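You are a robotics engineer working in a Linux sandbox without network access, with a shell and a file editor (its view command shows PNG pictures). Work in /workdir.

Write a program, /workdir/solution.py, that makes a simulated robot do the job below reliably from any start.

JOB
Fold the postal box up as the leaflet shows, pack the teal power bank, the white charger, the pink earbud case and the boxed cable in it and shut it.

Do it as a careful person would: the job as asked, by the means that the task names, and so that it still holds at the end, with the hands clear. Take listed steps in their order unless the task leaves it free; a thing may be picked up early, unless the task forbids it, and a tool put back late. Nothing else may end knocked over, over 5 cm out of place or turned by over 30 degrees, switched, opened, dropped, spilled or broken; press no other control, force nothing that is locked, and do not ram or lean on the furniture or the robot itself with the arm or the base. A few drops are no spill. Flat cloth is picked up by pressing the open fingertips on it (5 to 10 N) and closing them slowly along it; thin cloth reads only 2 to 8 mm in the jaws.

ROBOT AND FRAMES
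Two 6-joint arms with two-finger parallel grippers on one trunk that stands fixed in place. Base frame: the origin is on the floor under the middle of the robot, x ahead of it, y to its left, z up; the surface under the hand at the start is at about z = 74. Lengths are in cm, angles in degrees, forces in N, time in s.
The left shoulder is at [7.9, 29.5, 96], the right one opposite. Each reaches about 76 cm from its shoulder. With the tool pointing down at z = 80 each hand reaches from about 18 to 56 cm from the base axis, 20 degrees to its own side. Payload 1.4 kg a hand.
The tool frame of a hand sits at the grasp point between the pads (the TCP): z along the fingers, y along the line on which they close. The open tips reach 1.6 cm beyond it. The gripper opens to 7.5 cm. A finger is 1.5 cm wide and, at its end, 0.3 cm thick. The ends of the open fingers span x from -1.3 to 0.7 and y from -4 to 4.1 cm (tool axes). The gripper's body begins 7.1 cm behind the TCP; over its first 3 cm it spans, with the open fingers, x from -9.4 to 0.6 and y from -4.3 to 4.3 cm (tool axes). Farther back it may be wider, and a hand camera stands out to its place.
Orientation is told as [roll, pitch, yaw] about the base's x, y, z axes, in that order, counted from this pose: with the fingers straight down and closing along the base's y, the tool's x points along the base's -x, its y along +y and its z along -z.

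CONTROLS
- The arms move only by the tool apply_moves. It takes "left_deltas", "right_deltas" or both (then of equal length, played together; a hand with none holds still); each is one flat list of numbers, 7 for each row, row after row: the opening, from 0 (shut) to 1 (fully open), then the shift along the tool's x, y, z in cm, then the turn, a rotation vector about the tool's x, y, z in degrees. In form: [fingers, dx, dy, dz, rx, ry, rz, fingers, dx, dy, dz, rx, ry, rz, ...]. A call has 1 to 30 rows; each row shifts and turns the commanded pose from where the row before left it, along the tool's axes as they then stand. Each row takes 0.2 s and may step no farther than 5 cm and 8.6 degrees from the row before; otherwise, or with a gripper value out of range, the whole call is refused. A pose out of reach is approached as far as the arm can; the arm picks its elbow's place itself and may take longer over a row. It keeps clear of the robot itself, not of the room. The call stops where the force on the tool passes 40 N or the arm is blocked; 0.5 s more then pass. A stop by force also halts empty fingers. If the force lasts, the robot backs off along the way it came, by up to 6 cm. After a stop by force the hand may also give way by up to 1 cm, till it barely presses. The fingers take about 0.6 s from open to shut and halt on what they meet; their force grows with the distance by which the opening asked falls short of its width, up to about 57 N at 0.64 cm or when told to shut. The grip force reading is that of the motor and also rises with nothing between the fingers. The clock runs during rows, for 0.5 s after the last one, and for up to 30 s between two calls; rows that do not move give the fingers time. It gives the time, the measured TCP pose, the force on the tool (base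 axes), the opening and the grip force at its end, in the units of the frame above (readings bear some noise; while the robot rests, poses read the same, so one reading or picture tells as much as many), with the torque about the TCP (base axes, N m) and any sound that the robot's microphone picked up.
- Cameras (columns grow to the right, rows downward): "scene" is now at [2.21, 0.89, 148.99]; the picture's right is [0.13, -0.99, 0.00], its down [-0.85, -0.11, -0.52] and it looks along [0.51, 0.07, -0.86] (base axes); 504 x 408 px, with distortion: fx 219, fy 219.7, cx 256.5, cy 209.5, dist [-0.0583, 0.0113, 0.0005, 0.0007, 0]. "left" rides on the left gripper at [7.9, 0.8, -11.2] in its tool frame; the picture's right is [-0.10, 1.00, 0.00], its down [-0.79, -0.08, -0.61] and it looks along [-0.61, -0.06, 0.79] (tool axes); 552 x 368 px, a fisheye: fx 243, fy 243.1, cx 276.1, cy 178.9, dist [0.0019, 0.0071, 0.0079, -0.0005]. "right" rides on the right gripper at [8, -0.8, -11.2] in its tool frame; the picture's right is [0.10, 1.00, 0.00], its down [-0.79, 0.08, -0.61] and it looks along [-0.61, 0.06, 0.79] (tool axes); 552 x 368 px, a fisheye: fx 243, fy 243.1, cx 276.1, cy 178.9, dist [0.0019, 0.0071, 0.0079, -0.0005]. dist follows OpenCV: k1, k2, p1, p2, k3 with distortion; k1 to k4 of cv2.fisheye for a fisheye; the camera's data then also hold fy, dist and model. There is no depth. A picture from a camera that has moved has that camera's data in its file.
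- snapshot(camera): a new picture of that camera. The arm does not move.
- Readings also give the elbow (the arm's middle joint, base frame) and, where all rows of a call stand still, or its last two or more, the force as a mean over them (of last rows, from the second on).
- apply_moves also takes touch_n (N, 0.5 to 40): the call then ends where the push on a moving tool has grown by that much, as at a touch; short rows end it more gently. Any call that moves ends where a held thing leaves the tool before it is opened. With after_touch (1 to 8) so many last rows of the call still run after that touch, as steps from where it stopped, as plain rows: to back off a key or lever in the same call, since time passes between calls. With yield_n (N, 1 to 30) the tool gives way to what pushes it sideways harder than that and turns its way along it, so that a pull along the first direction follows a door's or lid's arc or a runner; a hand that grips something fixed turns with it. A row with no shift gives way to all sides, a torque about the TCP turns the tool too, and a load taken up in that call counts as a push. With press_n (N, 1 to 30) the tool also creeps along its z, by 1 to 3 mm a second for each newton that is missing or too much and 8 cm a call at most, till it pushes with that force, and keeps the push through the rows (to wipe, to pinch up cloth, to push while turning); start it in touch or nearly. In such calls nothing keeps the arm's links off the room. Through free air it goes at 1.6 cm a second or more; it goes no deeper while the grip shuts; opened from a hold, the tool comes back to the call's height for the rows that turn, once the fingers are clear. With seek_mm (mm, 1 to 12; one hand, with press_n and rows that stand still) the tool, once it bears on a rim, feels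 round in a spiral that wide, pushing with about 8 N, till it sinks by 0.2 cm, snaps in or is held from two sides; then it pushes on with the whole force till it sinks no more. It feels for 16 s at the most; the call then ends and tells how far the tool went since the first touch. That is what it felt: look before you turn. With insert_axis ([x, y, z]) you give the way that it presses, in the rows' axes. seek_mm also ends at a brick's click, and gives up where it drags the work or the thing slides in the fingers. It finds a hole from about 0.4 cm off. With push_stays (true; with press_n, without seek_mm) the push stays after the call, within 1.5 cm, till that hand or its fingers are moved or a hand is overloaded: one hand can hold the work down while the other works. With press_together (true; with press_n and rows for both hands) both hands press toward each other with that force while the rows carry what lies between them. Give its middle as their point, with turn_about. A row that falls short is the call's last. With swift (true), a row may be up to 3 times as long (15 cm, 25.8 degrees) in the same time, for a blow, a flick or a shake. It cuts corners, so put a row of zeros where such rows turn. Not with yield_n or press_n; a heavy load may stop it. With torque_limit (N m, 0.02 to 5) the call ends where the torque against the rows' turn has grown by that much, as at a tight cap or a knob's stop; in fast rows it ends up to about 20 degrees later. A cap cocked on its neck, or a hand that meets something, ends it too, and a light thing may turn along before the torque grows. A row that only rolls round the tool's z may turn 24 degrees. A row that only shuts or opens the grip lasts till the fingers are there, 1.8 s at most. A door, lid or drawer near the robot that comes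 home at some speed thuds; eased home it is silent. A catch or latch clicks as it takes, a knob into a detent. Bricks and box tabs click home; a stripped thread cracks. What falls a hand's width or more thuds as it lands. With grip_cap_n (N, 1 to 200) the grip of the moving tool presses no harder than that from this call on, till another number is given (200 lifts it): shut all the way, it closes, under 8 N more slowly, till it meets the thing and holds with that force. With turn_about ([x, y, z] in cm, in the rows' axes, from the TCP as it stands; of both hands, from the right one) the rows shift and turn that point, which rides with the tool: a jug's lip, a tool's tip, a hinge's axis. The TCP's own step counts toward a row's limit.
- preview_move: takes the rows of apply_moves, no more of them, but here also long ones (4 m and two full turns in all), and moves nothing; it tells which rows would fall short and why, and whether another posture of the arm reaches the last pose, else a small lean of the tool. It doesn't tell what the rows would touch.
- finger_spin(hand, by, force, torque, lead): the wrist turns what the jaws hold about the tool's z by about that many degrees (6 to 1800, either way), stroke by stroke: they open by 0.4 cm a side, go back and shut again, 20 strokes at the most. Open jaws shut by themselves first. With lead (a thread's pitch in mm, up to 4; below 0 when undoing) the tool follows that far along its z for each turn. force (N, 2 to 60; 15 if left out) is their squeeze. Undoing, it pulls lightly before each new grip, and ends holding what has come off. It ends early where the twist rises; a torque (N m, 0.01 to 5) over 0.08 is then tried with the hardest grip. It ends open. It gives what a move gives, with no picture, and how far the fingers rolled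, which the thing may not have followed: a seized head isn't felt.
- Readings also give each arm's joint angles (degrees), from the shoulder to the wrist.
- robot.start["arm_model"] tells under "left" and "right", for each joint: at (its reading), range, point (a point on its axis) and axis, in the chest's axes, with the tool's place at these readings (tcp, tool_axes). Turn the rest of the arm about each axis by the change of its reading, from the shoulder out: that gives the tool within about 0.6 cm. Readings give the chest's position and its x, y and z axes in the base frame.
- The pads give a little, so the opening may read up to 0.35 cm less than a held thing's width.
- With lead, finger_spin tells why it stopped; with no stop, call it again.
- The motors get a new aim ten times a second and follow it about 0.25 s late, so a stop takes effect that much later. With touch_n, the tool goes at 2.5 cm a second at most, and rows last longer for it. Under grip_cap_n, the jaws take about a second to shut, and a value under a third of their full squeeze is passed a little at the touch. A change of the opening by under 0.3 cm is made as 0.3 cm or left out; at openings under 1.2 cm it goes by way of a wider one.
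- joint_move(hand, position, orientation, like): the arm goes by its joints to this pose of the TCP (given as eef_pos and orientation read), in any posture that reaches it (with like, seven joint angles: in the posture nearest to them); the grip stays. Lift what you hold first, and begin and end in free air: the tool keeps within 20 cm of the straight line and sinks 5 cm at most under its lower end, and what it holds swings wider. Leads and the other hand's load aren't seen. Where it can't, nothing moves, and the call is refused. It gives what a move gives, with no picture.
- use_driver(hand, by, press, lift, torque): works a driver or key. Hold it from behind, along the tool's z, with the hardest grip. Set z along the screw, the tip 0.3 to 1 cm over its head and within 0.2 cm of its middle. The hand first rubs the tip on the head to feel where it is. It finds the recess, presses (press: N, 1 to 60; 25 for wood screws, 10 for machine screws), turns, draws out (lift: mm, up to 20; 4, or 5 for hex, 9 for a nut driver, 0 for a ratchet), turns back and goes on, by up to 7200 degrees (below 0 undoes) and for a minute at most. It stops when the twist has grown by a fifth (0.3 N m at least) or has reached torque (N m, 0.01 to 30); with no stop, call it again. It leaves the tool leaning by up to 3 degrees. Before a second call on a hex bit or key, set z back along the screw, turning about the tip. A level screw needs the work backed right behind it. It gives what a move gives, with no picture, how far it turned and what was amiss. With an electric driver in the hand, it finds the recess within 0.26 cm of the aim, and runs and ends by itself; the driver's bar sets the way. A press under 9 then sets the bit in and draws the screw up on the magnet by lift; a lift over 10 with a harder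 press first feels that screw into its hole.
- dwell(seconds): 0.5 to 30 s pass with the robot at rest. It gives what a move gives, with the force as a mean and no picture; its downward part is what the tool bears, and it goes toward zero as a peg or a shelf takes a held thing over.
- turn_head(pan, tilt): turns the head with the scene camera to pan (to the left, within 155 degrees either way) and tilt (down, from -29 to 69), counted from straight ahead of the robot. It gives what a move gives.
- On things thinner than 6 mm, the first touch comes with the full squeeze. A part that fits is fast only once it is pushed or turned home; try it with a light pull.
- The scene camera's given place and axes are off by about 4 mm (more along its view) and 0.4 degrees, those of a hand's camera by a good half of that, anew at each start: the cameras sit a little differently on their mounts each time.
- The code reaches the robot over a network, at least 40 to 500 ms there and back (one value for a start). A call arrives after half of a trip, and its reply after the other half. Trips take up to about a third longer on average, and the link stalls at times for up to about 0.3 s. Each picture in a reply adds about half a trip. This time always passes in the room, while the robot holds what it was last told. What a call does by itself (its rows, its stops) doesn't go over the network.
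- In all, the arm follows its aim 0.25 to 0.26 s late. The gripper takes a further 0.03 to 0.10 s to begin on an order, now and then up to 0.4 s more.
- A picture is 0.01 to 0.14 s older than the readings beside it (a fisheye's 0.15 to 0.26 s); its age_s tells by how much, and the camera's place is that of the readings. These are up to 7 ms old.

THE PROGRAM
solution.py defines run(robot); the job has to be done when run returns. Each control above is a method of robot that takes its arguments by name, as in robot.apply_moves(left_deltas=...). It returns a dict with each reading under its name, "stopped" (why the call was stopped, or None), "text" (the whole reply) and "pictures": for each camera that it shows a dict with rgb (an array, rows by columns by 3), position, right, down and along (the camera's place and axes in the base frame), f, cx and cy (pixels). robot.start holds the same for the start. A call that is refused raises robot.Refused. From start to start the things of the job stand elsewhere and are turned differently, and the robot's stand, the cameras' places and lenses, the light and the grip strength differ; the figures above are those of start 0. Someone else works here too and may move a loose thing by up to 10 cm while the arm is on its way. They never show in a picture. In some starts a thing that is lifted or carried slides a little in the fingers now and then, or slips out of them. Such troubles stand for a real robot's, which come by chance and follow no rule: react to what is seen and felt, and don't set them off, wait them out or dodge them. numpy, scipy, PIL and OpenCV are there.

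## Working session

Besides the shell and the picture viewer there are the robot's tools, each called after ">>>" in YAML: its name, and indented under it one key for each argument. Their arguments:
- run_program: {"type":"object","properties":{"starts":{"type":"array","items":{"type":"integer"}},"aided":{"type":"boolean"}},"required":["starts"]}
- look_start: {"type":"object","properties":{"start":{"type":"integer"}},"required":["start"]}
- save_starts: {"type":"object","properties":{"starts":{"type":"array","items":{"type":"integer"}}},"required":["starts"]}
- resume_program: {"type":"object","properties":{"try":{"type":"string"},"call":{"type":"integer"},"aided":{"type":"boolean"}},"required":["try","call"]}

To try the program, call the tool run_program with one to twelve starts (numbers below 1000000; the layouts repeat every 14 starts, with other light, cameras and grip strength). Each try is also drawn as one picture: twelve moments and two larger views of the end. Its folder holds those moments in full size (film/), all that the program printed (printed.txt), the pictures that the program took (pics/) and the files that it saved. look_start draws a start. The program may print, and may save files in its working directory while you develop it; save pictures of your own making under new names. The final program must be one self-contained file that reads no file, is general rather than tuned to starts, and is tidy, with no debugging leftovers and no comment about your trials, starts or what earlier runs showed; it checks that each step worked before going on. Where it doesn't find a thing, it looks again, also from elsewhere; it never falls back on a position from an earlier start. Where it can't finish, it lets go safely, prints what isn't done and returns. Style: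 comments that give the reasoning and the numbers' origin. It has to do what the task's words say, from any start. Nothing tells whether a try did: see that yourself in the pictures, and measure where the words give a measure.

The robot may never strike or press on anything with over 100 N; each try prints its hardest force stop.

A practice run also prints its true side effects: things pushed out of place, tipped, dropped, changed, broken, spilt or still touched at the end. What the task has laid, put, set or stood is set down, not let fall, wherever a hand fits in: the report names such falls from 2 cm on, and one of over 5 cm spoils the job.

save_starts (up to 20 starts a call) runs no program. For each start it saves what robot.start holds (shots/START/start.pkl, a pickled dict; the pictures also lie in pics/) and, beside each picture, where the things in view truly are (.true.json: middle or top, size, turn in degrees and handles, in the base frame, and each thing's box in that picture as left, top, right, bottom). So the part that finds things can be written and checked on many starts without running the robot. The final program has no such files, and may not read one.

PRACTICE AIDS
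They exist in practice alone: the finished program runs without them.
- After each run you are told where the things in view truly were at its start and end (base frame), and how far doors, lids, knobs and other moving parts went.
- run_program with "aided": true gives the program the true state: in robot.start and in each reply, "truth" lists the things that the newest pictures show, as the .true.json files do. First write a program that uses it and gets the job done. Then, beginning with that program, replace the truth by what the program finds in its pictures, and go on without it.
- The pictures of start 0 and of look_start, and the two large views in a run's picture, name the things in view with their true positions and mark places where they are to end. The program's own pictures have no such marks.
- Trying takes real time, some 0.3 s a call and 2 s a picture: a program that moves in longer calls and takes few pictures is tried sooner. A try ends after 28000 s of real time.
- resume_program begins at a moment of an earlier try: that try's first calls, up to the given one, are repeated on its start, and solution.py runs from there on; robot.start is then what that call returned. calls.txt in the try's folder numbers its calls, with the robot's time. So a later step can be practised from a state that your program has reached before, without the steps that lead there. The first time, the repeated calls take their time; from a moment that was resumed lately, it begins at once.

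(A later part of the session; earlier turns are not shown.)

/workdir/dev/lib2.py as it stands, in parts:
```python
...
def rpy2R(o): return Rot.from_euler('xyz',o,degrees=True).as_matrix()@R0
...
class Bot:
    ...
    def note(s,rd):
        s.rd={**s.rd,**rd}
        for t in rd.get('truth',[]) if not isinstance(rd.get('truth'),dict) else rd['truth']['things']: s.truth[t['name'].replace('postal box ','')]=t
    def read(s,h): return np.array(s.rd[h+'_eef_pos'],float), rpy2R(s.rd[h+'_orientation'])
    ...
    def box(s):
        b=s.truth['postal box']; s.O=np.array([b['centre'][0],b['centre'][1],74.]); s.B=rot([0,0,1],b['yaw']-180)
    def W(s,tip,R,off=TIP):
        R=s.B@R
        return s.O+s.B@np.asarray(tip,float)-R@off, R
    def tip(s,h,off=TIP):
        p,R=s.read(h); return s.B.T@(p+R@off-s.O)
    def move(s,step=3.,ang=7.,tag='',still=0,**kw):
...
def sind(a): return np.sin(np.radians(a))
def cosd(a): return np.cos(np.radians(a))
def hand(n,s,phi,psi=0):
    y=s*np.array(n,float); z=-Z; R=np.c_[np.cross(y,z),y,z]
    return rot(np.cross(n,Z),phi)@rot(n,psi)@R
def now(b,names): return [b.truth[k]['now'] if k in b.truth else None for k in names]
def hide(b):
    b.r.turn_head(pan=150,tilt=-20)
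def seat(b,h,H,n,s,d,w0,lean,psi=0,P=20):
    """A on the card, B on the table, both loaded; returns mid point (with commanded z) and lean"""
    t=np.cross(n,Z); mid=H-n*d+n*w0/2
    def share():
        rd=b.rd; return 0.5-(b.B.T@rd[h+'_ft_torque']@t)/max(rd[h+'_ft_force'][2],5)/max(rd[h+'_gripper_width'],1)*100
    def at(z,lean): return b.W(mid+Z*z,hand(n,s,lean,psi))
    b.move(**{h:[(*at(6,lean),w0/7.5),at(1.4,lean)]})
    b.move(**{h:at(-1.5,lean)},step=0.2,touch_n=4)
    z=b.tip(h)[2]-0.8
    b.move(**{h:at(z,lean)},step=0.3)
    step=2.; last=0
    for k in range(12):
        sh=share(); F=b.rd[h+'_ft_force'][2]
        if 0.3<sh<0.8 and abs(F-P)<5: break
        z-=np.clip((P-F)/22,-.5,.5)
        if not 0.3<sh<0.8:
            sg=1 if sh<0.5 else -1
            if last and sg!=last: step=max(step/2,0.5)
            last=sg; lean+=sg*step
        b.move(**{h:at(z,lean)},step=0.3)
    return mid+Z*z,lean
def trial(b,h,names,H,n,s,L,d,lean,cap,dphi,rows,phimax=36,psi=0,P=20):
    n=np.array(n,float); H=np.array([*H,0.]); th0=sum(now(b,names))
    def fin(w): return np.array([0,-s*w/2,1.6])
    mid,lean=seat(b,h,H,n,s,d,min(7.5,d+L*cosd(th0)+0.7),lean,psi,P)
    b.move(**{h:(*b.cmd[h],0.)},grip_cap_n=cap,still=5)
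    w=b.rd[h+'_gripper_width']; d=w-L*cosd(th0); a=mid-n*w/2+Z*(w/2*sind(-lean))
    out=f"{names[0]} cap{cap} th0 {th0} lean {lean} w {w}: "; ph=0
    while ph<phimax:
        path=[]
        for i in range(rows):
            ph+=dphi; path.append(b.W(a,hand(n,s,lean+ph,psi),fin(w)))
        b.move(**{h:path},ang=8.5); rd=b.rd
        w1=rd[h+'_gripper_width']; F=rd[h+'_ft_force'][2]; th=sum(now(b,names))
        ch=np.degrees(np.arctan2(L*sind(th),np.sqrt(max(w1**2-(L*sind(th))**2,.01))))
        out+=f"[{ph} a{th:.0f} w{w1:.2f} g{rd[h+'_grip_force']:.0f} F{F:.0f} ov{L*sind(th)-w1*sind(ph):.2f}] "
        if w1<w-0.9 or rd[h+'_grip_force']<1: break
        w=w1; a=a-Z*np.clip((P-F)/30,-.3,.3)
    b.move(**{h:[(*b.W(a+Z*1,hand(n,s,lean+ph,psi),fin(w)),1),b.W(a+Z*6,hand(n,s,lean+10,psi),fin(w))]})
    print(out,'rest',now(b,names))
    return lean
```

```bash
cd /workdir; python - <<'EOF'
s=open('dev/lib2.py').read()
s=s[:s.index('def trial')]
s=s.replace("    for k in range(12):\n        sh=share(); F=b.rd[h+'_ft_force'][2]\n","    hist=''\n    for k in range(10):\n        sh=share(); F=b.rd[h+'_ft_force'][2]; hist+=f'({lean} {sh:.2f} {F:.0f})'\n")
s=s.replace("    return mid+Z*z,lean","    print('   ',hist); return mid+Z*z,lean")
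s+='''def trial(b,h,names,H,n,s,L,d,lean,phis,psi=0,P=22,d1=1.7):
    n=np.array(n,float); H=np.array([*H,0.]); th0=sum(now(b,names))
    def fin(w): return np.array([0,-s*w/2,1.6])
    w0=min(7.5,d+L*cosd(th0)+0.7)
    mid,lean=seat(b,h,H,n,s,d,w0,lean,psi,P)
    w=L*cosd(th0)+d1
    b.move(**{h:[(*b.cmd[h],x/7.5) for x in ((w0+w)/2,w)]},still=2); rd=b.rd
    a=mid-n*w/2+Z*(w/2*sind(-lean))
    out=f"{names[0]} th0 {th0} lean {lean} w{rd[h+'_gripper_width']:.2f} g{rd[h+'_grip_force']:.0f}: "; ph0=0
    for ph in phis:
        w-=0.32
        b.move(**{h:(*b.W(a,hand(n,s,lean+ph,psi),fin(w)),w/7.5)},ang=5); rd=b.rd
        w1=rd[h+'_gripper_width']; F=rd[h+'_ft_force'][2]; th=sum(now(b,names))
        out+=f"[{ph} a{th:.0f} w{w1:.2f}/{w:.2f} g{rd[h+'_grip_force']:.0f} F{F:.0f}] "
        a=a-Z*np.clip((P-F)/20,-.4,.4)
        if th<2: break
    b.move(**{h:[(*b.W(a+Z*1.5,hand(n,s,lean+ph,psi),fin(w)),1),b.W(a+Z*6,hand(n,s,lean+15,psi),fin(w))]})
    print(out,'rest',now(b,names))
    return lean
def drag(b,h,at,dxy,dyaw=0):
    R=hand([0,1,0],1,0); a=np.array([*at,0.])
    b.move(**{h:[(*b.W(a+Z*6,R),0),b.W(a+Z*1.4,R)]})
    b.move(**{h:b.W(a-Z,R)},step=0.2,touch_n=4); z=b.tip(h)[2]
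    b.move(**{h:b.W(a+Z*(z-0.6),R)},step=0.3)
    p,R=b.cmd[h]; b.move(**{h:(p+[*dxy,0],R)},step=1,still=2)
    p,R=b.cmd[h]; b.move(**{h:(p+Z*7,R)},tag='dragged')
'''
open('dev/lib2.py','w').write(s)
EOF
cat dev/lib2.py > solution.py; cat >> solution.py <<'EOF'
def run(robot):
    b=Bot(robot); b.box()
    b.move(left=(np.array([28,35,98.]),rpy2R([0,0,0]),0))
    drag(b,'right',(0,-6),(-3,0))
    for N,H,n,s,L,lv,phis in ((['right side'],(-9.15,0),[-1,0,0],1,4.85,1,(8,16,23,30,36)),(['left side'],(9.15,-5),[1,0,0],-1,4.85,-5,(10,19,27,34,40)),
          (['right lid wing'],(-8.74,-22),[-1,0,0],1,3.8,1,(8,16,23,30,36)),(['left lid wing'],(8.74,-22),[1,0,0],-1,3.8,-6,(8,16,23,30,36))):
      b.move(right=b.W([H[0],H[1],12],hand(n,s,0)))
      for k in range(1):
        b.note(robot.snapshot(camera='right')); b.box()
        lv=trial(b,'right',N,H,n,s,L,6.7-L,lv,phis,d1=1.5 if L>4 else 2.0)
    hide(b)
EOF
```

```text
(no output)
```

>>> run_program:
  starts: [0]
  aided: true

```text
start 0: the program ran to its end; ended at 82 s after 61 calls; force stops 0; side effects: none; picture: runs/029_start0/film.png
truly, at the start (base frame, cm): postal box middle [42.1, -12.9, 74.1], turned 176.0 degrees; teal power bank middle [62.7, 11.8, 75.7], turned 148.0 degrees; postal box inside top [42.0, -13.1, 74.3], turned 176.0 degrees; white charger middle [55.9, 16.0, 75.7], turned 148.0 degrees; pink earbud case middle [49.6, 20.0, 75.7], turned 148.0 degrees; boxed cable middle [42.8, 24.2, 75.6], turned 148.0 degrees; postal box right side middle [30.5, -12.1, 74.1], turned to 0.0 degrees (shut 90.0, open 0.0); postal box right front ear middle [31.3, -0.9, 74.1], turned to -0.0 degrees (shut 90.0, open 0.0); postal box front wall middle [42.8, -1.8, 74.1],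 turned to -0.0 degrees (shut 90.0, open 0.0); postal box wall top middle [43.0, 0.9, 74.1], turned to -0.0 degrees (shut 90.0, open 0.0); postal box inner wall middle [43.2, 3.6, 74.1], turned to 0.0 degrees (shut 90.0, open 0.0); postal box right back ear middle [29.8, -23.1, 74.1], turned to 0.0 degrees (shut 90.0, open 0.0); postal box back wall middle [41.3, -23.9, 74.1], turned to -0.0 degrees (shut 90.0, open 0.0); work tray middle [52.9, 18.4, 74.3], turned 148.0 degrees; postal box left side middle [53.6, -13.7, 74.1], turned to 0.0 degrees (shut 90.0, open 0.0); postal box left front ear middle [54.4, -2.5, 74.1], turned to -0.0 degrees (shut 90.0, open 0.0)
truly, at the end (base frame, cm): postal box middle [41.2, -12.9, 74.2], turned 176.0 degrees; teal power bank middle [62.7, 11.8, 75.7], turned 148.0 degrees; postal box inside top [41.2, -13.1, 74.3], turned 176.0 degrees; white charger middle [55.9, 16.0, 75.7], turned 148.0 degrees; pink earbud case middle [49.6, 20.0, 75.7], turned 148.0 degrees; boxed cable middle [42.8, 24.2, 75.6], turned 148.0 degrees; postal box left lid wing middle [50.3, -35.5, 74.2], turned to 0.3 degrees (shut 90.0, open 0.0); postal box lid middle [39.8, -34.5, 74.1], turned to 0.3 degrees (shut 90.0, open 0.0); postal box left back ear middle [52.0, -24.6, 74.2], turned to 0.3 degrees (shut 90.0, open 0.0); postal box lid flap middle [39.1, -44.5, 74.2], turned to 0.5 degrees (shut 90.0, open 0.0); postal box back wall middle [40.5, -23.9, 74.2], turned to -0.4 degrees (shut 90.0, open 0.0); postal box right lid wing middle [29.2, -34.1, 74.4], turned to 7.3 degrees (shut 90.0, open 0.0); postal box left side middle [52.7, -13.7, 74.2], turned to 0.7 degrees (shut 90.0, open 0.0); postal box right back ear middle [28.9, -23.1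, 74.2], turned to 0.3 degrees (shut 90.0, open 0.0); box leaflet middle [73.4, -21.8, 87.3], turned -76.0 degrees; postal box right side middle [29.6, -12.1, 74.2], turned to 0.8 degrees (shut 90.0, open 0.0)
truly, parts that move: postal box right side turns from 90 (shut) to 0 (open) degrees: 0 at the start, 0 to 1.1 on the way, 0.8 at the end; postal box right front ear turns from 90 (shut) to 0 (open) degrees: -0 at the start, -0 to 0.3 on the way, 0.2 at the end; postal box front wall turns from 90 (shut) to 0 (open) degrees: -0 at the start, -0 to 0.7 on the way, 0.6 at the end; postal box wall top turns from 90 (shut) to 0 (open) degrees: -0 at the start, -0 to -0 on the way, 0 at the end; postal box inner wall turns from 90 (shut) to 0 (open) degrees: 0 at the start, 0 to 0 on the way, 0 at the end; postal box right back ear turns from 90 (shut) to 0 (open) degrees: 0 at the start, 0 to 0.4 on the way, 0.3 at the end; postal box back wall turns from 90 (shut) to 0 (open) degrees: -0 at the start, -0.5 to 0.3 on the way, -0.4 at the end; postal box left side turns from 90 (shut) to 0 (open) degrees: 0 at the start, 0 to 15.2 on the way, 0.7 at the end
dragged t=10.6 | r cmd [-2.99 -6.21  6.75] tip [-3.02 -6.59  6.53] F [0.4, 0.7, -0.2] w 0.0 
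    (1 0.56 20)
right side th0 0.0 lean 1 w6.35 g0: [8 a1 w6.02/6.03 g0 F21]  rest [1.1]
    (-5 1.02 12)(-7.0 -0.03 12)(-6.0 0.96 21)(-6.5 1.01 20)(-7.0 0.00 20)(-6.5 0.71 22)
left side th0 0.1 lean -6.5 w6.62 g15: [10 a15 w6.21/6.03 g13 F28] [19 a1 w5.70/5.71 g0 F15]  rest [0.6]
    (1 0.03 30)(3.0 0.99 16)(2.0 0.91 27)(1.0 0.01 22)(1.5 0.02 19)(2.0 -0.00 24)(2.5 1.02 20)(2.0 0.35 25)
right lid wing th0 0.0 lean 2.0 w6.05 g12: [8 a14 w5.78/5.48 g17 F27] [16 a26 w5.37/5.16 g11 F21] [23 a7 w4.83/4.84 g0 F21] [30 a7 w4.48/4.52 g0 F18] [36 a7 w4.13/4.20 g0 F21]  rest [7.3]
    (-6 0.96 11)(-8.0 -0.02 20)(-7.0 -0.03 21)(-6.0 1.00 20)(-6.5 0.70 20)
left lid wing th0 0.2 lean -6.5 w5.89 g4: [8 a13 w5.67/5.48 g13 F21] [16 a0 w5.16/5.16 g0 F20]  rest [0.3]
```

```bash
cd /workdir; python - <<'EOF'
s=open('dev/lib2.py').read()
s=s[:s.index('def trial')]+s[s.index('def drag'):]
s=s.replace("print('   ',hist); return","return")
s+='''def trial(b,h,names,H,n,s,L,d,lean,strokes,psi=0,P=22,cap=9):
    n=np.array(n,float); H=np.array([*H,0.])
    def fin(w): return np.array([0,-s*w/2,1.6])
    mid,lean=seat(b,h,H,n,s,d,7.5,lean,psi,P)
    print(names[0],'lean',lean)
    def rd(k): return b.rd[h+'_'+k]
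    def say(t): return f"[{t} a{sum(now(b,names)):.1f} w{rd('gripper_width'):.2f} g{rd('grip_force'):.0f} F{rd('ft_force')[2]:.0f}]"
    for top,back in strokes:
        b.move(**{h:(*b.cmd[h],0.)},grip_cap_n=cap,still=4); out=say('sq')
        w=rd('gripper_width'); a=mid-n*w/2+Z*(w/2*sind(-lean)); ph=0; dz={0:0}; z=0
        def pose(ph,z): return b.W(a+Z*z,hand(n,s,lean+ph,psi),fin(w))
        while ph<top:
            ph=min(top,ph+9); b.move(**{h:pose(ph,z)},ang=3); out+=say(ph)
            if rd('grip_force')<1: break
            z-=np.clip((P-rd('ft_force')[2])/20,-.4,.4); dz[ph]=z; w=rd('gripper_width')
        zz=lambda p: np.interp(p,list(dz),list(dz.values()))
        if rd('grip_force')>=1: b.move(**{h:[pose(p,zz(p)) for p in np.linspace(ph,back,4)[1:]]},ang=3); out+=say(back)
        b.move(**{h:(*b.cmd[h],1.)},still=2)
        b.move(**{h:b.W(mid,hand(n,s,lean+0.5,psi))},ang=4); out+=say('open')
        print('  ',out)
    b.move(**{h:b.W(mid+Z*7,hand(n,s,lean+5,psi))})
    return lean
'''
open('dev/lib2.py','w').write(s)
EOF
cat dev/lib2.py > solution.py; cat >> solution.py <<'EOF'
def run(robot):
    b=Bot(robot); b.box()
    b.move(left=(np.array([28,35,98.]),rpy2R([0,0,0]),0))
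    drag(b,'right',(0,-6),(-5,0))
    S=[(8,3),(20,8),(36,16)]
    for N,H,n,s,L,lv in ((['right side'],(-9.15,0),[-1,0,0],1,4.85,1),(['left side'],(9.15,-5),[1,0,0],-1,4.85,-6),
          (['right lid wing'],(-8.74,-22),[-1,0,0],1,3.8,1),(['left lid wing'],(8.74,-22),[1,0,0],-1,3.8,-6),(['lid flap'],(0,-29.8),[0,-1,0],-1,4.2,-2)):
      b.move(right=b.W([H[0],H[1],12],hand(n,s,0)))
      b.note(robot.snapshot(camera='right')); b.box()
      lv=trial(b,'right',N,H,n,s,L,6.8-L,lv,S)
    hide(b)
EOF
```

```text
(no output)
```

>>> run_program:
  starts: [0]
  aided: true

```text
start 0: the program ran to its end; ended at 274 s after 134 calls; force stops 0; side effects: none; picture: runs/030_start0/film.png
truly, at the start (base frame, cm): postal box middle [42.1, -12.9, 74.1], turned 176.0 degrees; teal power bank middle [62.7, 11.8, 75.7], turned 148.0 degrees; postal box inside top [42.0, -13.1, 74.3], turned 176.0 degrees; white charger middle [55.9, 16.0, 75.7], turned 148.0 degrees; pink earbud case middle [49.6, 20.0, 75.7], turned 148.0 degrees; boxed cable middle [42.8, 24.2, 75.6], turned 148.0 degrees; postal box right side middle [30.5, -12.1, 74.1], turned to 0.0 degrees (shut 90.0, open 0.0); postal box right front ear middle [31.3, -0.9, 74.1], turned to -0.0 degrees (shut 90.0, open 0.0); postal box front wall middle [42.8, -1.8, 74.1], turned to -0.0 degrees (shut 90.0, open 0.0); postal box wall top middle [43.0, 0.9, 74.1], turned to -0.0 degrees (shut 90.0, open 0.0); postal box inner wall middle [43.2, 3.6, 74.1], turned to 0.0 degrees (shut 90.0, open 0.0); postal box right back ear middle [29.8, -23.1, 74.1], turned to 0.0 degrees (shut 90.0, open 0.0); postal box back wall middle [41.3, -23.9, 74.1], turned to -0.0 degrees (shut 90.0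, open 0.0); work tray middle [52.9, 18.4, 74.3], turned 148.0 degrees; postal box left side middle [53.6, -13.7, 74.1], turned to 0.0 degrees (shut 90.0, open 0.0); postal box left front ear middle [54.4, -2.5, 74.1], turned to -0.0 degrees (shut 90.0, open 0.0)
truly, at the end (base frame, cm): postal box middle [43.4, -13.9, 74.2], turned 175.0 degrees; teal power bank middle [62.7, 11.8, 75.7], turned 148.0 degrees; postal box inside top [43.4, -14.1, 74.3], turned 175.0 degrees; white charger middle [55.9, 16.0, 75.7], turned 148.0 degrees; pink earbud case middle [49.6, 20.0, 75.7], turned 148.0 degrees; boxed cable middle [42.8, 24.2, 75.6], turned 148.0 degrees; postal box lid flap middle [40.4, -45.4, 74.7], turned to 17.2 degrees (shut 90.0, open 0.0); postal box lid middle [41.4, -35.5, 74.1], turned to 0.0 degrees (shut 90.0, open 0.0); postal box right lid wing middle [30.9, -34.8, 74.6], turned to 13.0 degrees (shut 90.0, open 0.0); postal box left lid wing middle [51.9, -36.8, 74.2], turned to 0.3 degrees (shut 90.0, open 0.0); postal box back wall middle [42.4, -25.0, 74.1], turned to -0.0 degrees (shut 90.0, open 0.0); postal box right back ear middle [31.0, -23.8, 74.8], turned to 0.2 degrees (shut 90.0, open 0.0); postal box left back ear middle [53.9, -26.0, 74.2], turned to 0.2 degrees (shut 90.0, open 0.0); postal box right side middle [32.0, -12.8, 74.8], turned to 15.2 degrees (shut 90.0, open 0.0); postal box left side middle [55.0, -15.0, 74.2], turned to 0.2 degrees (shut 90.0, open 0.0); work tray middle [52.9, 18.4, 74.3], turned 148.0 degrees
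truly, parts that move: postal box right side turns from 90 (shut) to 0 (open) degrees: 0 at the start, 0 to 45.8 on the way, 15.2 at the end; postal box right front ear turns from 90 (shut) to 0 (open) degrees: -0 at the start, -0.1 to -0 on the way, -0.1 at the end; postal box front wall turns from 90 (shut) to 0 (open) degrees: -0 at the start, -0 to 0.6 on the way, 0.2 at the end; postal box wall top turns from 90 (shut) to 0 (open) degrees: -0 at the start, -0.1 to -0 on the way, -0.1 at the end; postal box inner wall turns from 90 (shut) to 0 (open) degrees: 0 at the start, 0 to 0 on the way, -0 at the end; postal box right back ear turns from 90 (shut) to 0 (open) degrees: 0 at the start, 0 to 0.3 on the way, 0.2 at the end; postal box back wall turns from 90 (shut) to 0 (open) degrees: -0 at the start, -0.2 to 0.2 on the way, -0 at the end; postal box left side turns from 90 (shut) to 0 (open) degrees: 0 at the start, 0 to 12.7 on the way, 0.2 at the end
dragged t=11.1 | r cmd [-4.99 -6.35  6.76] tip [-5.   -6.78  6.57] F [0.4, 0.3, -0.9] w 0.0 
right side lean 1
   [sq a0.1 w6.05 g8 F21][8 a9.6 w5.94 g12 F21][3 a3.7 w5.97 g14 F23][open a1.1 w7.42 g0 F25]
   [sq a1.2 w5.97 g12 F21][9 a11.6 w5.94 g10 F21][18 a23.2 w5.86 g6 F24][20 a26.2 w5.83 g10 F22][8 a11.2 w5.91 g13 F25][open a9.9 w7.45 g0 F26]
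   [sq a9.9 w5.91 g6 F21][9 a20.1 w5.72 g14 F21][18 a31.9 w5.62 g7 F22][27 a35.5 w4.48 g15 F19][36 a45.8 w4.48 g11 F20][16 a26.0 w4.46 g11 F23][open a13.3 w7.37 g0 F29]
left side lean -6
   [sq a0.2 w7.10 g11 F21][8 a11.0 w7.05 g8 F16][3 a5.0 w7.10 g10 F20][open a1.1 w7.48 g0 F20]
   [sq a1.2 w7.10 g10 F21][9 a12.7 w7.02 g7 F21][18 a0.1 w3.05 g1 F11][20 a0.1 w0.38 g0 F5][open a0.1 w7.45 g0 F20]
   [sq a0.0 w3.56 g7 F20][9 a0.1 w0.00 g13 F19][18 a0.1 w0.00 g13 F16][27 a0.1 w0.00 g13 F15][36 a0.1 w0.00 g12 F13][16 a0.1 w0.00 g12 F15][open a0.2 w7.42 g0 F20]
right lid wing lean 2.5
   [sq a0.1 w6.75 g10 F20][8 a13.6 w6.67 g6 F18][3 a5.5 w6.72 g7 F24][open a1.1 w7.45 g0 F22]
   [sq a1.1 w6.56 g12 F20][9 a15.1 w6.48 g7 F21][18 a2.6 w4.40 g0 F19][open a2.7 w7.42 g0 F25]
   [sq a2.6 w6.53 g6 F19][9 a16.8 w6.16 g15 F24][18 a30.9 w5.86 g6 F20][27 a13.0 w3.65 g0 F17][open a13.0 w7.40 g0 F31]
left lid wing lean -6.0
   [sq a0.4 w7.02 g8 F20][8 a0.6 w5.37 g0 F18][open a0.6 w7.48 g0 F19]
   [sq a0.7 w6.99 g9 F19][9 a1.0 w5.32 g0 F17][open a1.0 w7.48 g0 F19]
   [sq a0.9 w6.99 g7 F19][9 a0.3 w5.21 g0 F15][open a0.3 w7.48 g0 F19]
lid flap lean -3.0
   [sq a0.2 w5.94 g10 F20][8 a10.9 w5.86 g6 F21][3 a3.9 w5.91 g9 F20][open a1.5 w7.45 g0 F20]
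   [sq a1.6 w5.89 g11 F20][9 a14.4 w5.83 g8 F20][18 a28.3 w5.54 g10 F21][20 a32.5 w5.48 g6 F22][8 a14.5 w5.43 g12 F22][open a12.9 w7.45 g0 F21]
   [sq a12.9 w5.37 g12 F20][9 a25.1 w5.27 g6 F22][18 a39.1 w4.94 g7 F22][27 a50.0 w4.37 g6 F14][36 a48.7 w3.48 g15 F14][16 a29.5 w3.46 g11 F20][open a17.2 w7.37 g0 F23]
```

```bash
cd /workdir; python - <<'EOF'
s=open('dev/lib2.py').read()
a=s.index('def seat'); e=s.index('def drag')
s=s[:a]+'''def seat(b,h,H,n,s,d,w0,lean,psi=0,P=20):
    t=np.cross(n,Z); mid=H-n*d+n*w0/2
    def share():
        rd=b.rd; return 0.5-((b.B.T@rd[h+'_ft_torque']@t)+0.016*(b.B.T@rd[h+'_ft_force']@n)*0)/max(rd[h+'_ft_force'][2],5)/max(rd[h+'_gripper_width'],1)*100
    def at(z,lean): return b.W(mid+Z*z,hand(n,s,lean,psi))
    b.move(**{h:[(*at(5,lean),w0/7.5),at(1.4,lean)]},grip_cap_n=200)
    b.move(**{h:at(-1.5,lean)},step=0.2,touch_n=4)
    z=b.tip(h)[2]-0.8
    b.move(**{h:at(z,lean)},step=0.3)
    step=1.6; last=0; hist=''
    for k in range(14):
        sh=share(); F=b.rd[h+'_ft_force'][2]; hist+=f'({lean:.1f} {sh:.2f} {F:.0f})'
        ok=0.35<sh<0.75
        if ok and abs(F-P)<5: break
        z-=np.clip((P-F)/22,-.5,.5)
        if not ok:
            sg=1 if sh<0.55 else -1
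            if last and sg!=last or 0.12<sh<0.88: step=max(step/2,0.2)
            last=sg; lean+=sg*step
        b.move(**{h:at(z,lean)},step=0.3)
    b.hist=f'{k}{hist[-26:]}'
    return mid+Z*z,lean
'''+s[e:s.index('def trial')]+'''def trial(b,h,names,H,n,s,L,d,lean,d1,mode,rate,top=24,psi=0,P=24,cap=9):
    n=np.array(n,float); H=np.array([*H,0.])
    def fin(w): return np.array([0,-s*w/2,1.6])
    mid,lean=seat(b,h,H,n,s,d,min(7.5,L+d+0.9),lean,psi,P)
    def rd(k): return b.rd[h+'_'+k]
    def say(t): return f"[{t} a{sum(now(b,names)):.1f} w{rd('gripper_width'):.2f} g{rd('grip_force'):.0f} F{rd('ft_force')[2]:.0f}]"
    w=L+d1
    b.move(**{h:(*b.cmd[h],w/7.5)},still=2); out=say('pos')
    if mode=='cap': b.move(**{h:(*b.cmd[h],0.)},grip_cap_n=cap,still=3); out+=say('cap'); w=rd('gripper_width')
    a=mid-n*w/2+Z*(w/2*sind(-lean)); path=[]; sl=0.016*(1 if lean>-3 else -1)
    def pose(ph): return b.W(a+Z*ph*min(sl,0),hand(n,s,lean+ph,psi),fin(w))
    for ph in np.arange(rate,top+.1,rate):
        if mode=='step': w-=0.31*rate/8
        path.append((*pose(ph),0. if mode=='cap' else w/7.5))
    b.move(**{h:path},ang=8.5); out+=say('top'); ok=sum(now(b,names))>15
    if ok: b.move(**{h:pose(12)},ang=4)
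    b.move(**{h:[(*b.W(a+Z*1.5,hand(n,s,lean+12,psi),fin(w)),1),b.W(a+Z*6,hand(n,s,lean+12,psi),fin(w))]})
    print(names[0],b.hist,out,now(b,names))
    return lean,ok
'''
open('dev/lib2.py','w').write(s)
EOF
cat dev/lib2.py > solution.py; cat >> solution.py <<'EOF'
def run(robot):
    b=Bot(robot); b.box()
    var={42.1:(1.2,'cap',2),44.1:(1.0,'pos',8),44.7:(1.6,'step',8)}[b.O[0]]; print(var)
    b.move(left=(np.array([28,35,98.]),rpy2R([0,0,0]),0))
    drag(b,'right',(0,-6),(37.5-b.O[0],0))
    for N,H,n,s,L,lv in ((['right side'],(-9.15,0),[-1,0,0],1,4.85,1),(['left side'],(9.15,-5),[1,0,0],-1,4.85,-6),
          (['right lid wing'],(-8.74,-22),[-1,0,0],1,3.8,1),(['left lid wing'],(8.74,-22),[1,0,0],-1,3.8,-6),(['lid flap'],(0,-29.8),[0,-1,0],-1,4.2,-2)):
      b.move(right=b.W([H[0],H[1],12],hand(n,s,0)))
      for k in range(2):
        b.note(robot.snapshot(camera='right')); b.box()
        lv,ok=trial(b,'right',N,H,n,s,L,min(2.6,6.9-L),lv,*var)
        if ok: break
    hide(b)
EOF
```

```text
(no output)
```

>>> run_program:
  starts: [0,4,9]
  aided: true

```text
start 0: the program ran to its end; ended at 200 s after 107 calls; force stops 2, the hardest at 40 N; side effects: none; picture: runs/031_start0/film.png
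truly, at the start (base frame, cm): postal box middle [42.1, -12.9, 74.1], turned 176.0 degrees; teal power bank middle [62.7, 11.8, 75.7], turned 148.0 degrees; postal box inside top [42.0, -13.1, 74.3], turned 176.0 degrees; white charger middle [55.9, 16.0, 75.7], turned 148.0 degrees; pink earbud case middle [49.6, 20.0, 75.7], turned 148.0 degrees; boxed cable middle [42.8, 24.2, 75.6], turned 148.0 degrees; postal box right side middle [30.5, -12.1, 74.1], turned to 0.0 degrees (shut 90.0, open 0.0); postal box right front ear middle [31.3, -0.9, 74.1], turned to -0.0 degrees (shut 90.0, open 0.0); postal box front wall middle [42.8, -1.8, 74.1], turned to -0.0 degrees (shut 90.0, open 0.0); postal box wall top middle [43.0, 0.9, 74.1], turned to -0.0 degrees (shut 90.0, open 0.0); postal box inner wall middle [43.2, 3.6, 74.1], turned to 0.0 degrees (shut 90.0, open 0.0); postal box right back ear middle [29.8, -23.1, 74.1], turned to 0.0 degrees (shut 90.0, open 0.0); postal box back wall middle [41.3, -23.9, 74.1], turned to -0.0 degrees (shut 90.0, open 0.0); work tray middle [52.9, 18.4, 74.3], turned 148.0 degrees; postal box left side middle [53.6, -13.7, 74.1], turned to 0.0 degrees (shut 90.0, open 0.0); postal box left front ear middle [54.4, -2.5, 74.1], turned to -0.0 degrees (shut 90.0, open 0.0)
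truly, at the end (base frame, cm): postal box middle [40.7, -13.3, 74.2], turned 174.0 degrees; teal power bank middle [62.7, 11.8, 75.7], turned 148.0 degrees; postal box inside top [40.7, -13.4, 74.3], turned 174.0 degrees; white charger middle [55.9, 16.0, 75.7], turned 148.0 degrees; pink earbud case middle [49.6, 20.0, 75.7], turned 148.0 degrees; boxed cable middle [42.8, 24.2, 75.6], turned 148.0 degrees; postal box lid flap middle [37.2, -44.7, 74.7], turned to 15.3 degrees (shut 90.0, open 0.0); postal box lid middle [38.3, -34.8, 74.1], turned to 0.1 degrees (shut 90.0, open 0.0); postal box left lid wing middle [48.8, -36.2, 74.2], turned to 2.8 degrees (shut 90.0, open 0.0); postal box right lid wing middle [27.8, -33.9, 74.5], turned to 12.0 degrees (shut 90.0, open 0.0); postal box back wall middle [39.5, -24.3, 74.2], turned to -0.1 degrees (shut 90.0, open 0.0); postal box left back ear middle [50.9, -25.5, 74.8], turned to 0.0 degrees (shut 90.0, open 0.0); postal box right back ear middle [28.1, -23.0, 74.8], turned to 0.0 degrees (shut 90.0, open 0.0); postal box left side middle [52.1, -14.5, 74.8], turned to 14.9 degrees (shut 90.0, open 0.0); postal box right side middle [29.3, -12.0, 74.8], turned to 14.6 degrees (shut 90.0, open 0.0); work tray middle [52.9, 18.4, 74.3], turned 148.0 degrees
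truly, parts that move: postal box right side turns from 90 (shut) to 0 (open) degrees: 0 at the start, 0 to 36.7 on the way, 14.6 at the end; postal box right front ear turns from 90 (shut) to 0 (open) degrees: -0 at the start, -0.1 to -0 on the way, -0 at the end; postal box front wall turns from 90 (shut) to 0 (open) degrees: -0 at the start, -0 to 0.6 on the way, 0.5 at the end; postal box wall top turns from 90 (shut) to 0 (open) degrees: -0 at the start, -0 to -0 on the way, -0 at the end; postal box inner wall turns from 90 (shut) to 0 (open) degrees: 0 at the start, 0 to 0 on the way, 0 at the end; postal box right back ear turns from 90 (shut) to 0 (open) degrees: 0 at the start, 0 to 0.3 on the way, 0 at the end; postal box back wall turns from 90 (shut) to 0 (open) degrees: -0 at the start, -0.6 to 0.3 on the way, -0.1 at the end; postal box left side turns from 90 (shut) to 0 (open) degrees: 0 at the start, 0 to 36.9 on the way, 14.9 at the end
(1.2, 'cap', 2)
dragged t=11.1 | r cmd [-4.59 -6.32  6.76] tip [-4.61 -6.71  6.52] F [0.5, 0.3, -1.0] w 0.0 
right side 5(1.2 0.34 25)(1.4 0.64 25) [pos a0.2 w6.18 g8 F23][cap a0.2 w6.18 g6 F24][top a8.1 w3.89 g0 F21] [8.1]
right side 3(0.6 0.00 23)(1.4 0.54 23) [pos a8.1 w6.18 g6 F23][cap a8.0 w5.97 g11 F22][top a36.7 w5.27 g8 F22] [15.3]
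left side 2.6 -0.05 15)(-6.8 0.68 22) [pos a1.5 w6.24 g10 F20][cap a1.5 w6.21 g10 F21][top a4.8 w4.46 g0 F20] [4.8]
left side 56.2 0.00 24)(-6.0 0.71 24) [pos a5.6 w6.40 g17 F24][cap a6.0 w6.37 g11 F25][top a36.9 w6.08 g8 F30] [15.3]
 t=117.2 | r cmd [-10.22 -22.19  -0.03] tip [-10.22 -22.19  -0.03] F [-3.9, 2.5, 12.2] w 6.64 stopped in row 1 (right hand): the force on the tool passed its limit at 40 N (the readings are from after the stop); the commanded pose is now the measured one
right lid wing 4(2.2 0.57 18)(2.2 0.48 28) [pos a1.4 w6.64 g0 F12][cap a1.5 w4.97 g6 F10][top a31.9 w4.78 g5 F28] [12.1]
left lid wing 2.6 -0.02 19)(-6.8 0.69 23) [pos a2.0 w5.21 g15 F21][cap a2.4 w5.13 g11 F22][top a3.0 w3.08 g0 F20] [3.0]
 t=162.0 | r cmd [  9.72 -22.38   0.05] tip [  9.72 -22.38   0.05] F [-1.4, -0.4, 1.8] w 5.83 stopped in row 1 (right hand): the force on the tool passed its limit at 40 N (the readings are from after the stop); the commanded pose is now the measured one
left lid wing 56.4 0.09 25)(-6.0 0.42 22) [pos a5.1 w5.83 g0 F2][cap a4.9 w3.08 g7 F5][top a0.1 w0.00 g0 F16] [2.5]
lid flap 12.0 0.47 16)(-2.0 0.38 22) [pos a1.0 w5.64 g14 F22][cap a1.0 w5.45 g11 F24][top a36.6 w5.16 g9 F24] [15.3]

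start 4: the program ran to its end; ended at 283 s after 171 calls; force stops 60, the hardest at 66 N; side effects: none; picture: runs/031_start4/film.png
truly, at the start (base frame, cm): postal box middle [44.1, -13.5, 74.1], turned 174.0 degrees; teal power bank middle [61.0, 15.6, 75.7], turned 169.0 degrees; postal box inside top [44.1, -13.7, 74.3], turned 174.0 degrees; white charger middle [53.1, 17.0, 75.7], turned 169.0 degrees; pink earbud case middle [45.9, 18.5, 75.7], turned 169.0 degrees; boxed cable middle [38.0, 20.1, 75.6], turned 169.0 degrees; postal box right side middle [32.6, -12.3, 74.1], turned to 0.0 degrees (shut 90.0, open 0.0); postal box right front ear middle [33.8, -1.1, 74.1], turned to -0.0 degrees (shut 90.0, open 0.0); postal box right back ear middle [31.5, -23.3, 74.1], turned to 0.0 degrees (shut 90.0, open 0.0); postal box front wall middle [45.3, -2.5, 74.1], turned to -0.0 degrees (shut 90.0, open 0.0); postal box wall top middle [45.5, 0.2, 74.1], turned to -0.0 degrees (shut 90.0, open 0.0); work tray middle [49.5, 18.2, 74.3], turned 169.0 degrees; postal box inner wall middle [45.8, 2.9, 74.1], turned to 0.0 degrees (shut 90.0, open 0.0); postal box back wall middle [42.9, -24.6, 74.1], turned to -0.0 degrees (shut 90.0, open 0.0); postal box left side middle [55.6, -14.7, 74.1], turned to 0.0 degrees (shut 90.0, open 0.0); postal box left front ear middle [56.8, -3.6, 74.1], turned to -0.0 degrees (shut 90.0, open 0.0)
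truly, at the end (base frame, cm): postal box middle [42.0, -16.7, 74.2], turned 176.0 degrees; teal power bank middle [61.0, 15.6, 75.7], turned 169.0 degrees; postal box inside top [41.9, -16.9, 74.3], turned 176.0 degrees; white charger middle [53.1, 17.0, 75.7], turned 169.0 degrees; pink earbud case middle [45.9, 18.5, 75.7], turned 169.0 degrees; boxed cable middle [38.0, 20.1, 75.6], turned 169.0 degrees; postal box lid flap middle [39.6, -48.2, 74.8], turned to 20.0 degrees (shut 90.0, open 0.0); postal box lid middle [40.3, -38.3, 74.1], turned to 0.3 degrees (shut 90.0, open 0.0); postal box left lid wing middle [50.8, -39.4, 74.2], turned to 1.1 degrees (shut 90.0, open 0.0); postal box right lid wing middle [29.8, -37.8, 74.2], turned to 0.9 degrees (shut 90.0, open 0.0); postal box back wall middle [41.1, -27.7, 74.2], turned to -0.3 degrees (shut 90.0, open 0.0); postal box left back ear middle [52.6, -28.5, 74.7], turned to -0.1 degrees (shut 90.0, open 0.0); postal box right back ear middle [29.6, -26.8, 74.3], turned to 0.3 degrees (shut 90.0, open 0.0); postal box left side middle [53.4, -17.6, 74.7], turned to 12.8 degrees (shut 90.0, open 0.0); postal box right side middle [30.4, -15.8, 74.2], turned to 1.7 degrees (shut 90.0, open 0.0); work tray middle [49.5, 18.2, 74.3], turned 169.0 degrees
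truly, parts that move: postal box right side turns from 90 (shut) to 0 (open) degrees: 0 at the start, 0 to 1.7 on the way, 1.7 at the end; postal box right front ear turns from 90 (shut) to 0 (open) degrees: -0 at the start, -0 to 0.6 on the way, 0.3 at the end; postal box right back ear turns from 90 (shut) to 0 (open) degrees: 0 at the start, 0 to 1.1 on the way, 0.3 at the end; postal box front wall turns from 90 (shut) to 0 (open) degrees: -0 at the start, -0 to 0.8 on the way, 0.7 at the end; postal box wall top turns from 90 (shut) to 0 (open) degrees: -0 at the start, -0.1 to -0 on the way, -0 at the end; postal box inner wall turns from 90 (shut) to 0 (open) degrees: 0 at the start, -0.1 to 0 on the way, -0.1 at the end; postal box back wall turns from 90 (shut) to 0 (open) degrees: -0 at the start, -1 to 0.6 on the way, -0.3 at the end; postal box left side turns from 90 (shut) to 0 (open) degrees: 0 at the start, 0 to 35.2 on the way, 12.8 at the end
 1.4] w 7.5 stopped in row 5 (right hand): the force on the tool passed its limit at 55 N (the readings are from after the stop); the commanded pose is now the measured one
 t=231.2 | r cmd [-10.53 -22.52  -0.53] tip [-10.53 -22.52  -0.53] F [-3.5, 3.0, 3.2] w 7.5 stopped in row 4 (right hand): the force on the tool passed its limit at 48 N (the readings are from after the stop); the commanded pose is now the measured one
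 t=233.3 | r cmd [-10.52 -22.53  -0.5 ] tip [-10.52 -22.53  -0.5 ] F [-2.8, 1.9, 3.7] w 7.5 stopped in row 5 (right hand): the force on the tool passed its limit at 52 N (the readings are from after the stop); the commanded pose is now the measured one
 t=235.5 | r cmd [-10.51 -22.57  -0.42] tip [-10.51 -22.57  -0.42] F [-0.8, 2.3, 1.0] w 7.5 stopped in row 5 (right hand): the force on the tool passed its limit at 49 N (the readings are from after the stop); the commanded pose is now the measured one
 t=237.7 | r cmd [-10.5  -22.62  -0.41] tip [-10.5  -22.62  -0.41] F [-2.9, 2.8, 3.6] w 7.5 stopped in row 5 (right hand): the force on the tool passed its limit at 49 N (the readings are from after the stop); the commanded pose is now the measured one
 t=239.9 | r cmd [-10.46 -22.69  -0.39] tip [-10.46 -22.69  -0.39] F [-2.1, 1.3, 0.5] w 7.5 stopped in row 5 (right hand): the force on the tool passed its limit at 48 N (the readings are from after the stop); the commanded pose is now the measured one
 t=241.2 | r cmd [-11.29 -23.11  -0.1 ] tip [-11.29 -23.11  -0.1 ] F [-1.1, 0.3, 3.7] w 5.88 stopped in row 1 (right hand): the force on the tool passed its limit at 40 N (the readings are from after the stop); the commanded pose is now the measured one
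!! reach  right -4.0
 t=243.0 | r cmd [-11.65 -23.29   0.03] tip [-11.65 -23.29   0.03] F [-2.3, 1.3, 4.3] w 5.02 stopped in row 2 (right hand): the force on the tool passed its limit at 50 N (the readings are from after the stop); the commanded pose is now the measured one
 t=244.3 | r cmd [-10.49 -23.09  -0.45] tip [-10.49 -23.09  -0.45] F [-3.8, 2.8, 4.0] w 7.5 stopped in row 3 (right hand): the force on the tool passed its limit at 40 N (the readings are from after the stop); the commanded pose is now the measured one
left lid wing 135.6 -0.05 1)(37.2 -0.97 4) [pos a0.8 w5.88 g0 F4][top a1.0 w5.02 g12 F4] [1.0]
lid flap 3(1.2 0.82 24)(0.4 0.40 20) [pos a3.6 w5.52 g15 F21][top a9.7 w5.16 g0 F27] [9.7]
lid flap 2-0.4 0.34 21)(0.0 0.52 22) [pos a15.7 w5.44 g14 F22][top a45.4 w5.16 g0 F27] [20.0]

start 9: the program ran to its end; ended at 159 s after 116 calls; force stops 6, the hardest at 62 N; side effects: none; picture: runs/031_start9/film.png
truly, at the start (base frame, cm): postal box middle [44.7, -12.9, 74.1], turned 174.0 degrees; teal power bank middle [60.9, 16.0, 75.7], turned 163.0 degrees; postal box inside top [44.7, -13.1, 74.3], turned 174.0 degrees; white charger middle [53.3, 18.3, 75.7], turned 163.0 degrees; pink earbud case middle [46.2, 20.6, 75.7], turned 163.0 degrees; boxed cable middle [38.6, 23.0, 75.6], turned 163.0 degrees; postal box right side middle [33.2, -11.7, 74.1], turned to 0.0 degrees (shut 90.0, open 0.0); postal box right front ear middle [34.4, -0.5, 74.1], turned to -0.0 degrees (shut 90.0, open 0.0); work tray middle [49.8, 19.9, 74.3], turned 163.0 degrees; postal box right back ear middle [32.1, -22.7, 74.1], turned to 0.0 degrees (shut 90.0, open 0.0); postal box front wall middle [45.9, -1.9, 74.1], turned to -0.0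 degrees (shut 90.0, open 0.0); postal box wall top middle [46.2, 0.8, 74.1], turned to -0.0 degrees (shut 90.0, open 0.0); postal box inner wall middle [46.5, 3.5, 74.1], turned to 0.0 degrees (shut 90.0, open 0.0); postal box back wall middle [43.6, -23.9, 74.1], turned to -0.0 degrees (shut 90.0, open 0.0); postal box right lid wing middle [31.9, -33.6, 74.1], turned to 0.0 degrees (shut 90.0, open 0.0); postal box left side middle [56.2, -14.1, 74.1], turned to 0.0 degrees (shut 90.0, open 0.0)
truly, at the end (base frame, cm): postal box middle [42.3, -12.8, 74.2], turned 171.0 degrees; teal power bank middle [60.9, 16.0, 75.7], turned 163.0 degrees; postal box inside top [42.2, -13.0, 74.3], turned 171.0 degrees; white charger middle [53.3, 18.3, 75.7], turned 163.0 degrees; pink earbud case middle [46.2, 20.6, 75.7], turned 163.0 degrees; boxed cable middle [38.6, 23.0, 75.6], turned 163.0 degrees; postal box lid flap middle [37.3, -44.1, 74.7], turned to 17.7 degrees (shut 90.0, open 0.0); postal box lid middle [38.9, -34.2, 74.1], turned to 0.1 degrees (shut 90.0, open 0.0); postal box right lid wing middle [28.4, -32.9, 74.2], turned to 1.1 degrees (shut 90.0, open 0.0); postal box left lid wing middle [49.3, -36.1, 74.5], turned to 9.5 degrees (shut 90.0, open 0.0); postal box back wall middle [40.5, -23.8, 74.2], turned to -0.1 degrees (shut 90.0, open 0.0); postal box right back ear middle [29.2, -21.9, 74.6], turned to 0.1 degrees (shut 90.0, open 0.0); postal box left back ear middle [51.9, -25.5, 74.6], turned to 0.1 degrees (shut 90.0, open 0.0); postal box right side middle [30.9, -11.0, 74.6], turned to 10.6 degrees (shut 90.0, open 0.0); postal box left side middle [53.6, -14.6, 74.6], turned to 11.7 degrees (shut 90.0, open 0.0); work tray middle [49.8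, 19.9, 74.3], turned 163.0 degrees
truly, parts that move: postal box right side turns from 90 (shut) to 0 (open) degrees: 0 at the start, 0 to 29.8 on the way, 10.6 at the end; postal box right front ear turns from 90 (shut) to 0 (open) degrees: -0 at the start, -0.1 to 0.2 on the way, -0.1 at the end; postal box right back ear turns from 90 (shut) to 0 (open) degrees: 0 at the start, 0 to 1.3 on the way, 0.1 at the end; postal box front wall turns from 90 (shut) to 0 (open) degrees: -0 at the start, -0 to 1 on the way, 0.7 at the end; postal box wall top turns from 90 (shut) to 0 (open) degrees: -0 at the start, -0 to -0 on the way, -0 at the end; postal box inner wall turns from 90 (shut) to 0 (open) degrees: 0 at the start, 0 to 0 on the way, -0 at the end; postal box back wall turns from 90 (shut) to 0 (open) degrees: -0 at the start, -1.8 to 0.3 on the way, -0.1 at the end; postal box right lid wing turns from 90 (shut) to 0 (open) degrees: 0 at the start, 0 to 1.9 on the way, 1.1 at the end
(1.6, 'step', 8)
dragged t=12.4 | r cmd [-7.16 -6.75  6.67] tip [-7.26 -7.1   6.74] F [1.1, 0.8, -0.8] w 0.0 
right side 55.4 0.77 22)(-6.2 0.67 24) [pos a0.6 w6.75 g22 F25][top a29.8 w5.65 g7 F19] [11.4]
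left side 60.4 0.21 22)(-0.0 0.53 23) [pos a0.3 w6.75 g15 F24][top a33.0 w5.67 g9 F35] [12.5]
 t=76.8 | r cmd [ -8.61 -22.69  -0.66] tip [ -8.61 -22.69  -0.66] F [-21.8, 12.9, 31.2] w 6.7 stopped in row 2 (right hand): the force on the tool passed its limit at 62 N (the readings are from after the stop); the commanded pose is now the measured one
right lid wing 13.2 0.98 17)(-19.8 1.02 20) [pos a1.1 w7.20 g60 F6][top a1.9 w6.70 g57 F31] [1.4]
 t=80.4 | r cmd [ -9.48 -21.86   1.7 ] tip [ -9.48 -21.86   1.7 ] F [-1.8, 0.4, 8.8] w 7.45 stopped in row 4 (right hand): the force on the tool passed its limit at 40 N (the readings are from after the stop); the commanded pose is now the measured one
 t=83.2 | r cmd [ -9.52 -21.87   1.7 ] tip [ -9.52 -21.87   1.7 ] F [-0.7, 2.4, 6.7] w 7.47 stopped in row 3 (right hand): the force on the tool passed its limit at 54 N (the readings are from after the stop); the commanded pose is now the measured one
 t=89.1 | r cmd [ -9.65 -22.3   -0.65] tip [ -9.65 -22.3   -0.65] F [-6.9, 6.1, 22.5] w 7.5 stopped in row 1 (right hand): the force on the tool passed its limit at 41 N (the readings are from after the stop); the commanded pose is now the measured one
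 t=96.2 | r cmd [ -9.76 -22.51  -0.53] tip [ -9.76 -22.51  -0.53] F [-9.8, 4.0, 15.9] w 7.1 stopped in row 2 (right hand): the force on the tool passed its limit at 48 N (the readings are from after the stop); the commanded pose is now the measured one
right lid wing 5.6 0.83 19)(-21.0 0.44 22) [pos a1.4 w6.90 g60 F28][top a1.4 w7.10 g18 F16] [1.4]
left lid wing 4-1.2 0.06 23)(0.4 0.74 24) [pos a1.9 w5.72 g16 F21][top a3.5 w4.45 g0 F34] [3.5]
 t=129.1 | r cmd [ 10.22 -22.2    1.49] tip [ 10.22 -22.2    1.49] F [-3.6, 3.4, 14.9] w 4.72 stopped in row 3 (right hand): the force on the tool passed its limit at 45 N (the readings are from after the stop); the commanded pose is now the measured one
left lid wing 9(0.6 1.05 23)(0.4 0.40 23) [pos a6.1 w5.55 g9 F24][top a9.5 w4.72 g0 F15] [9.5]
lid flap 12.0 0.00 12)(-0.4 0.63 23) [pos a4.5 w6.03 g14 F21][top a9.2 w4.83 g0 F19] [9.2]
lid flap 10.4 0.79 16)(-1.2 0.41 22) [pos a9.7 w6.00 g13 F20][top a42.6 w4.85 g1 F20] [17.7]
```

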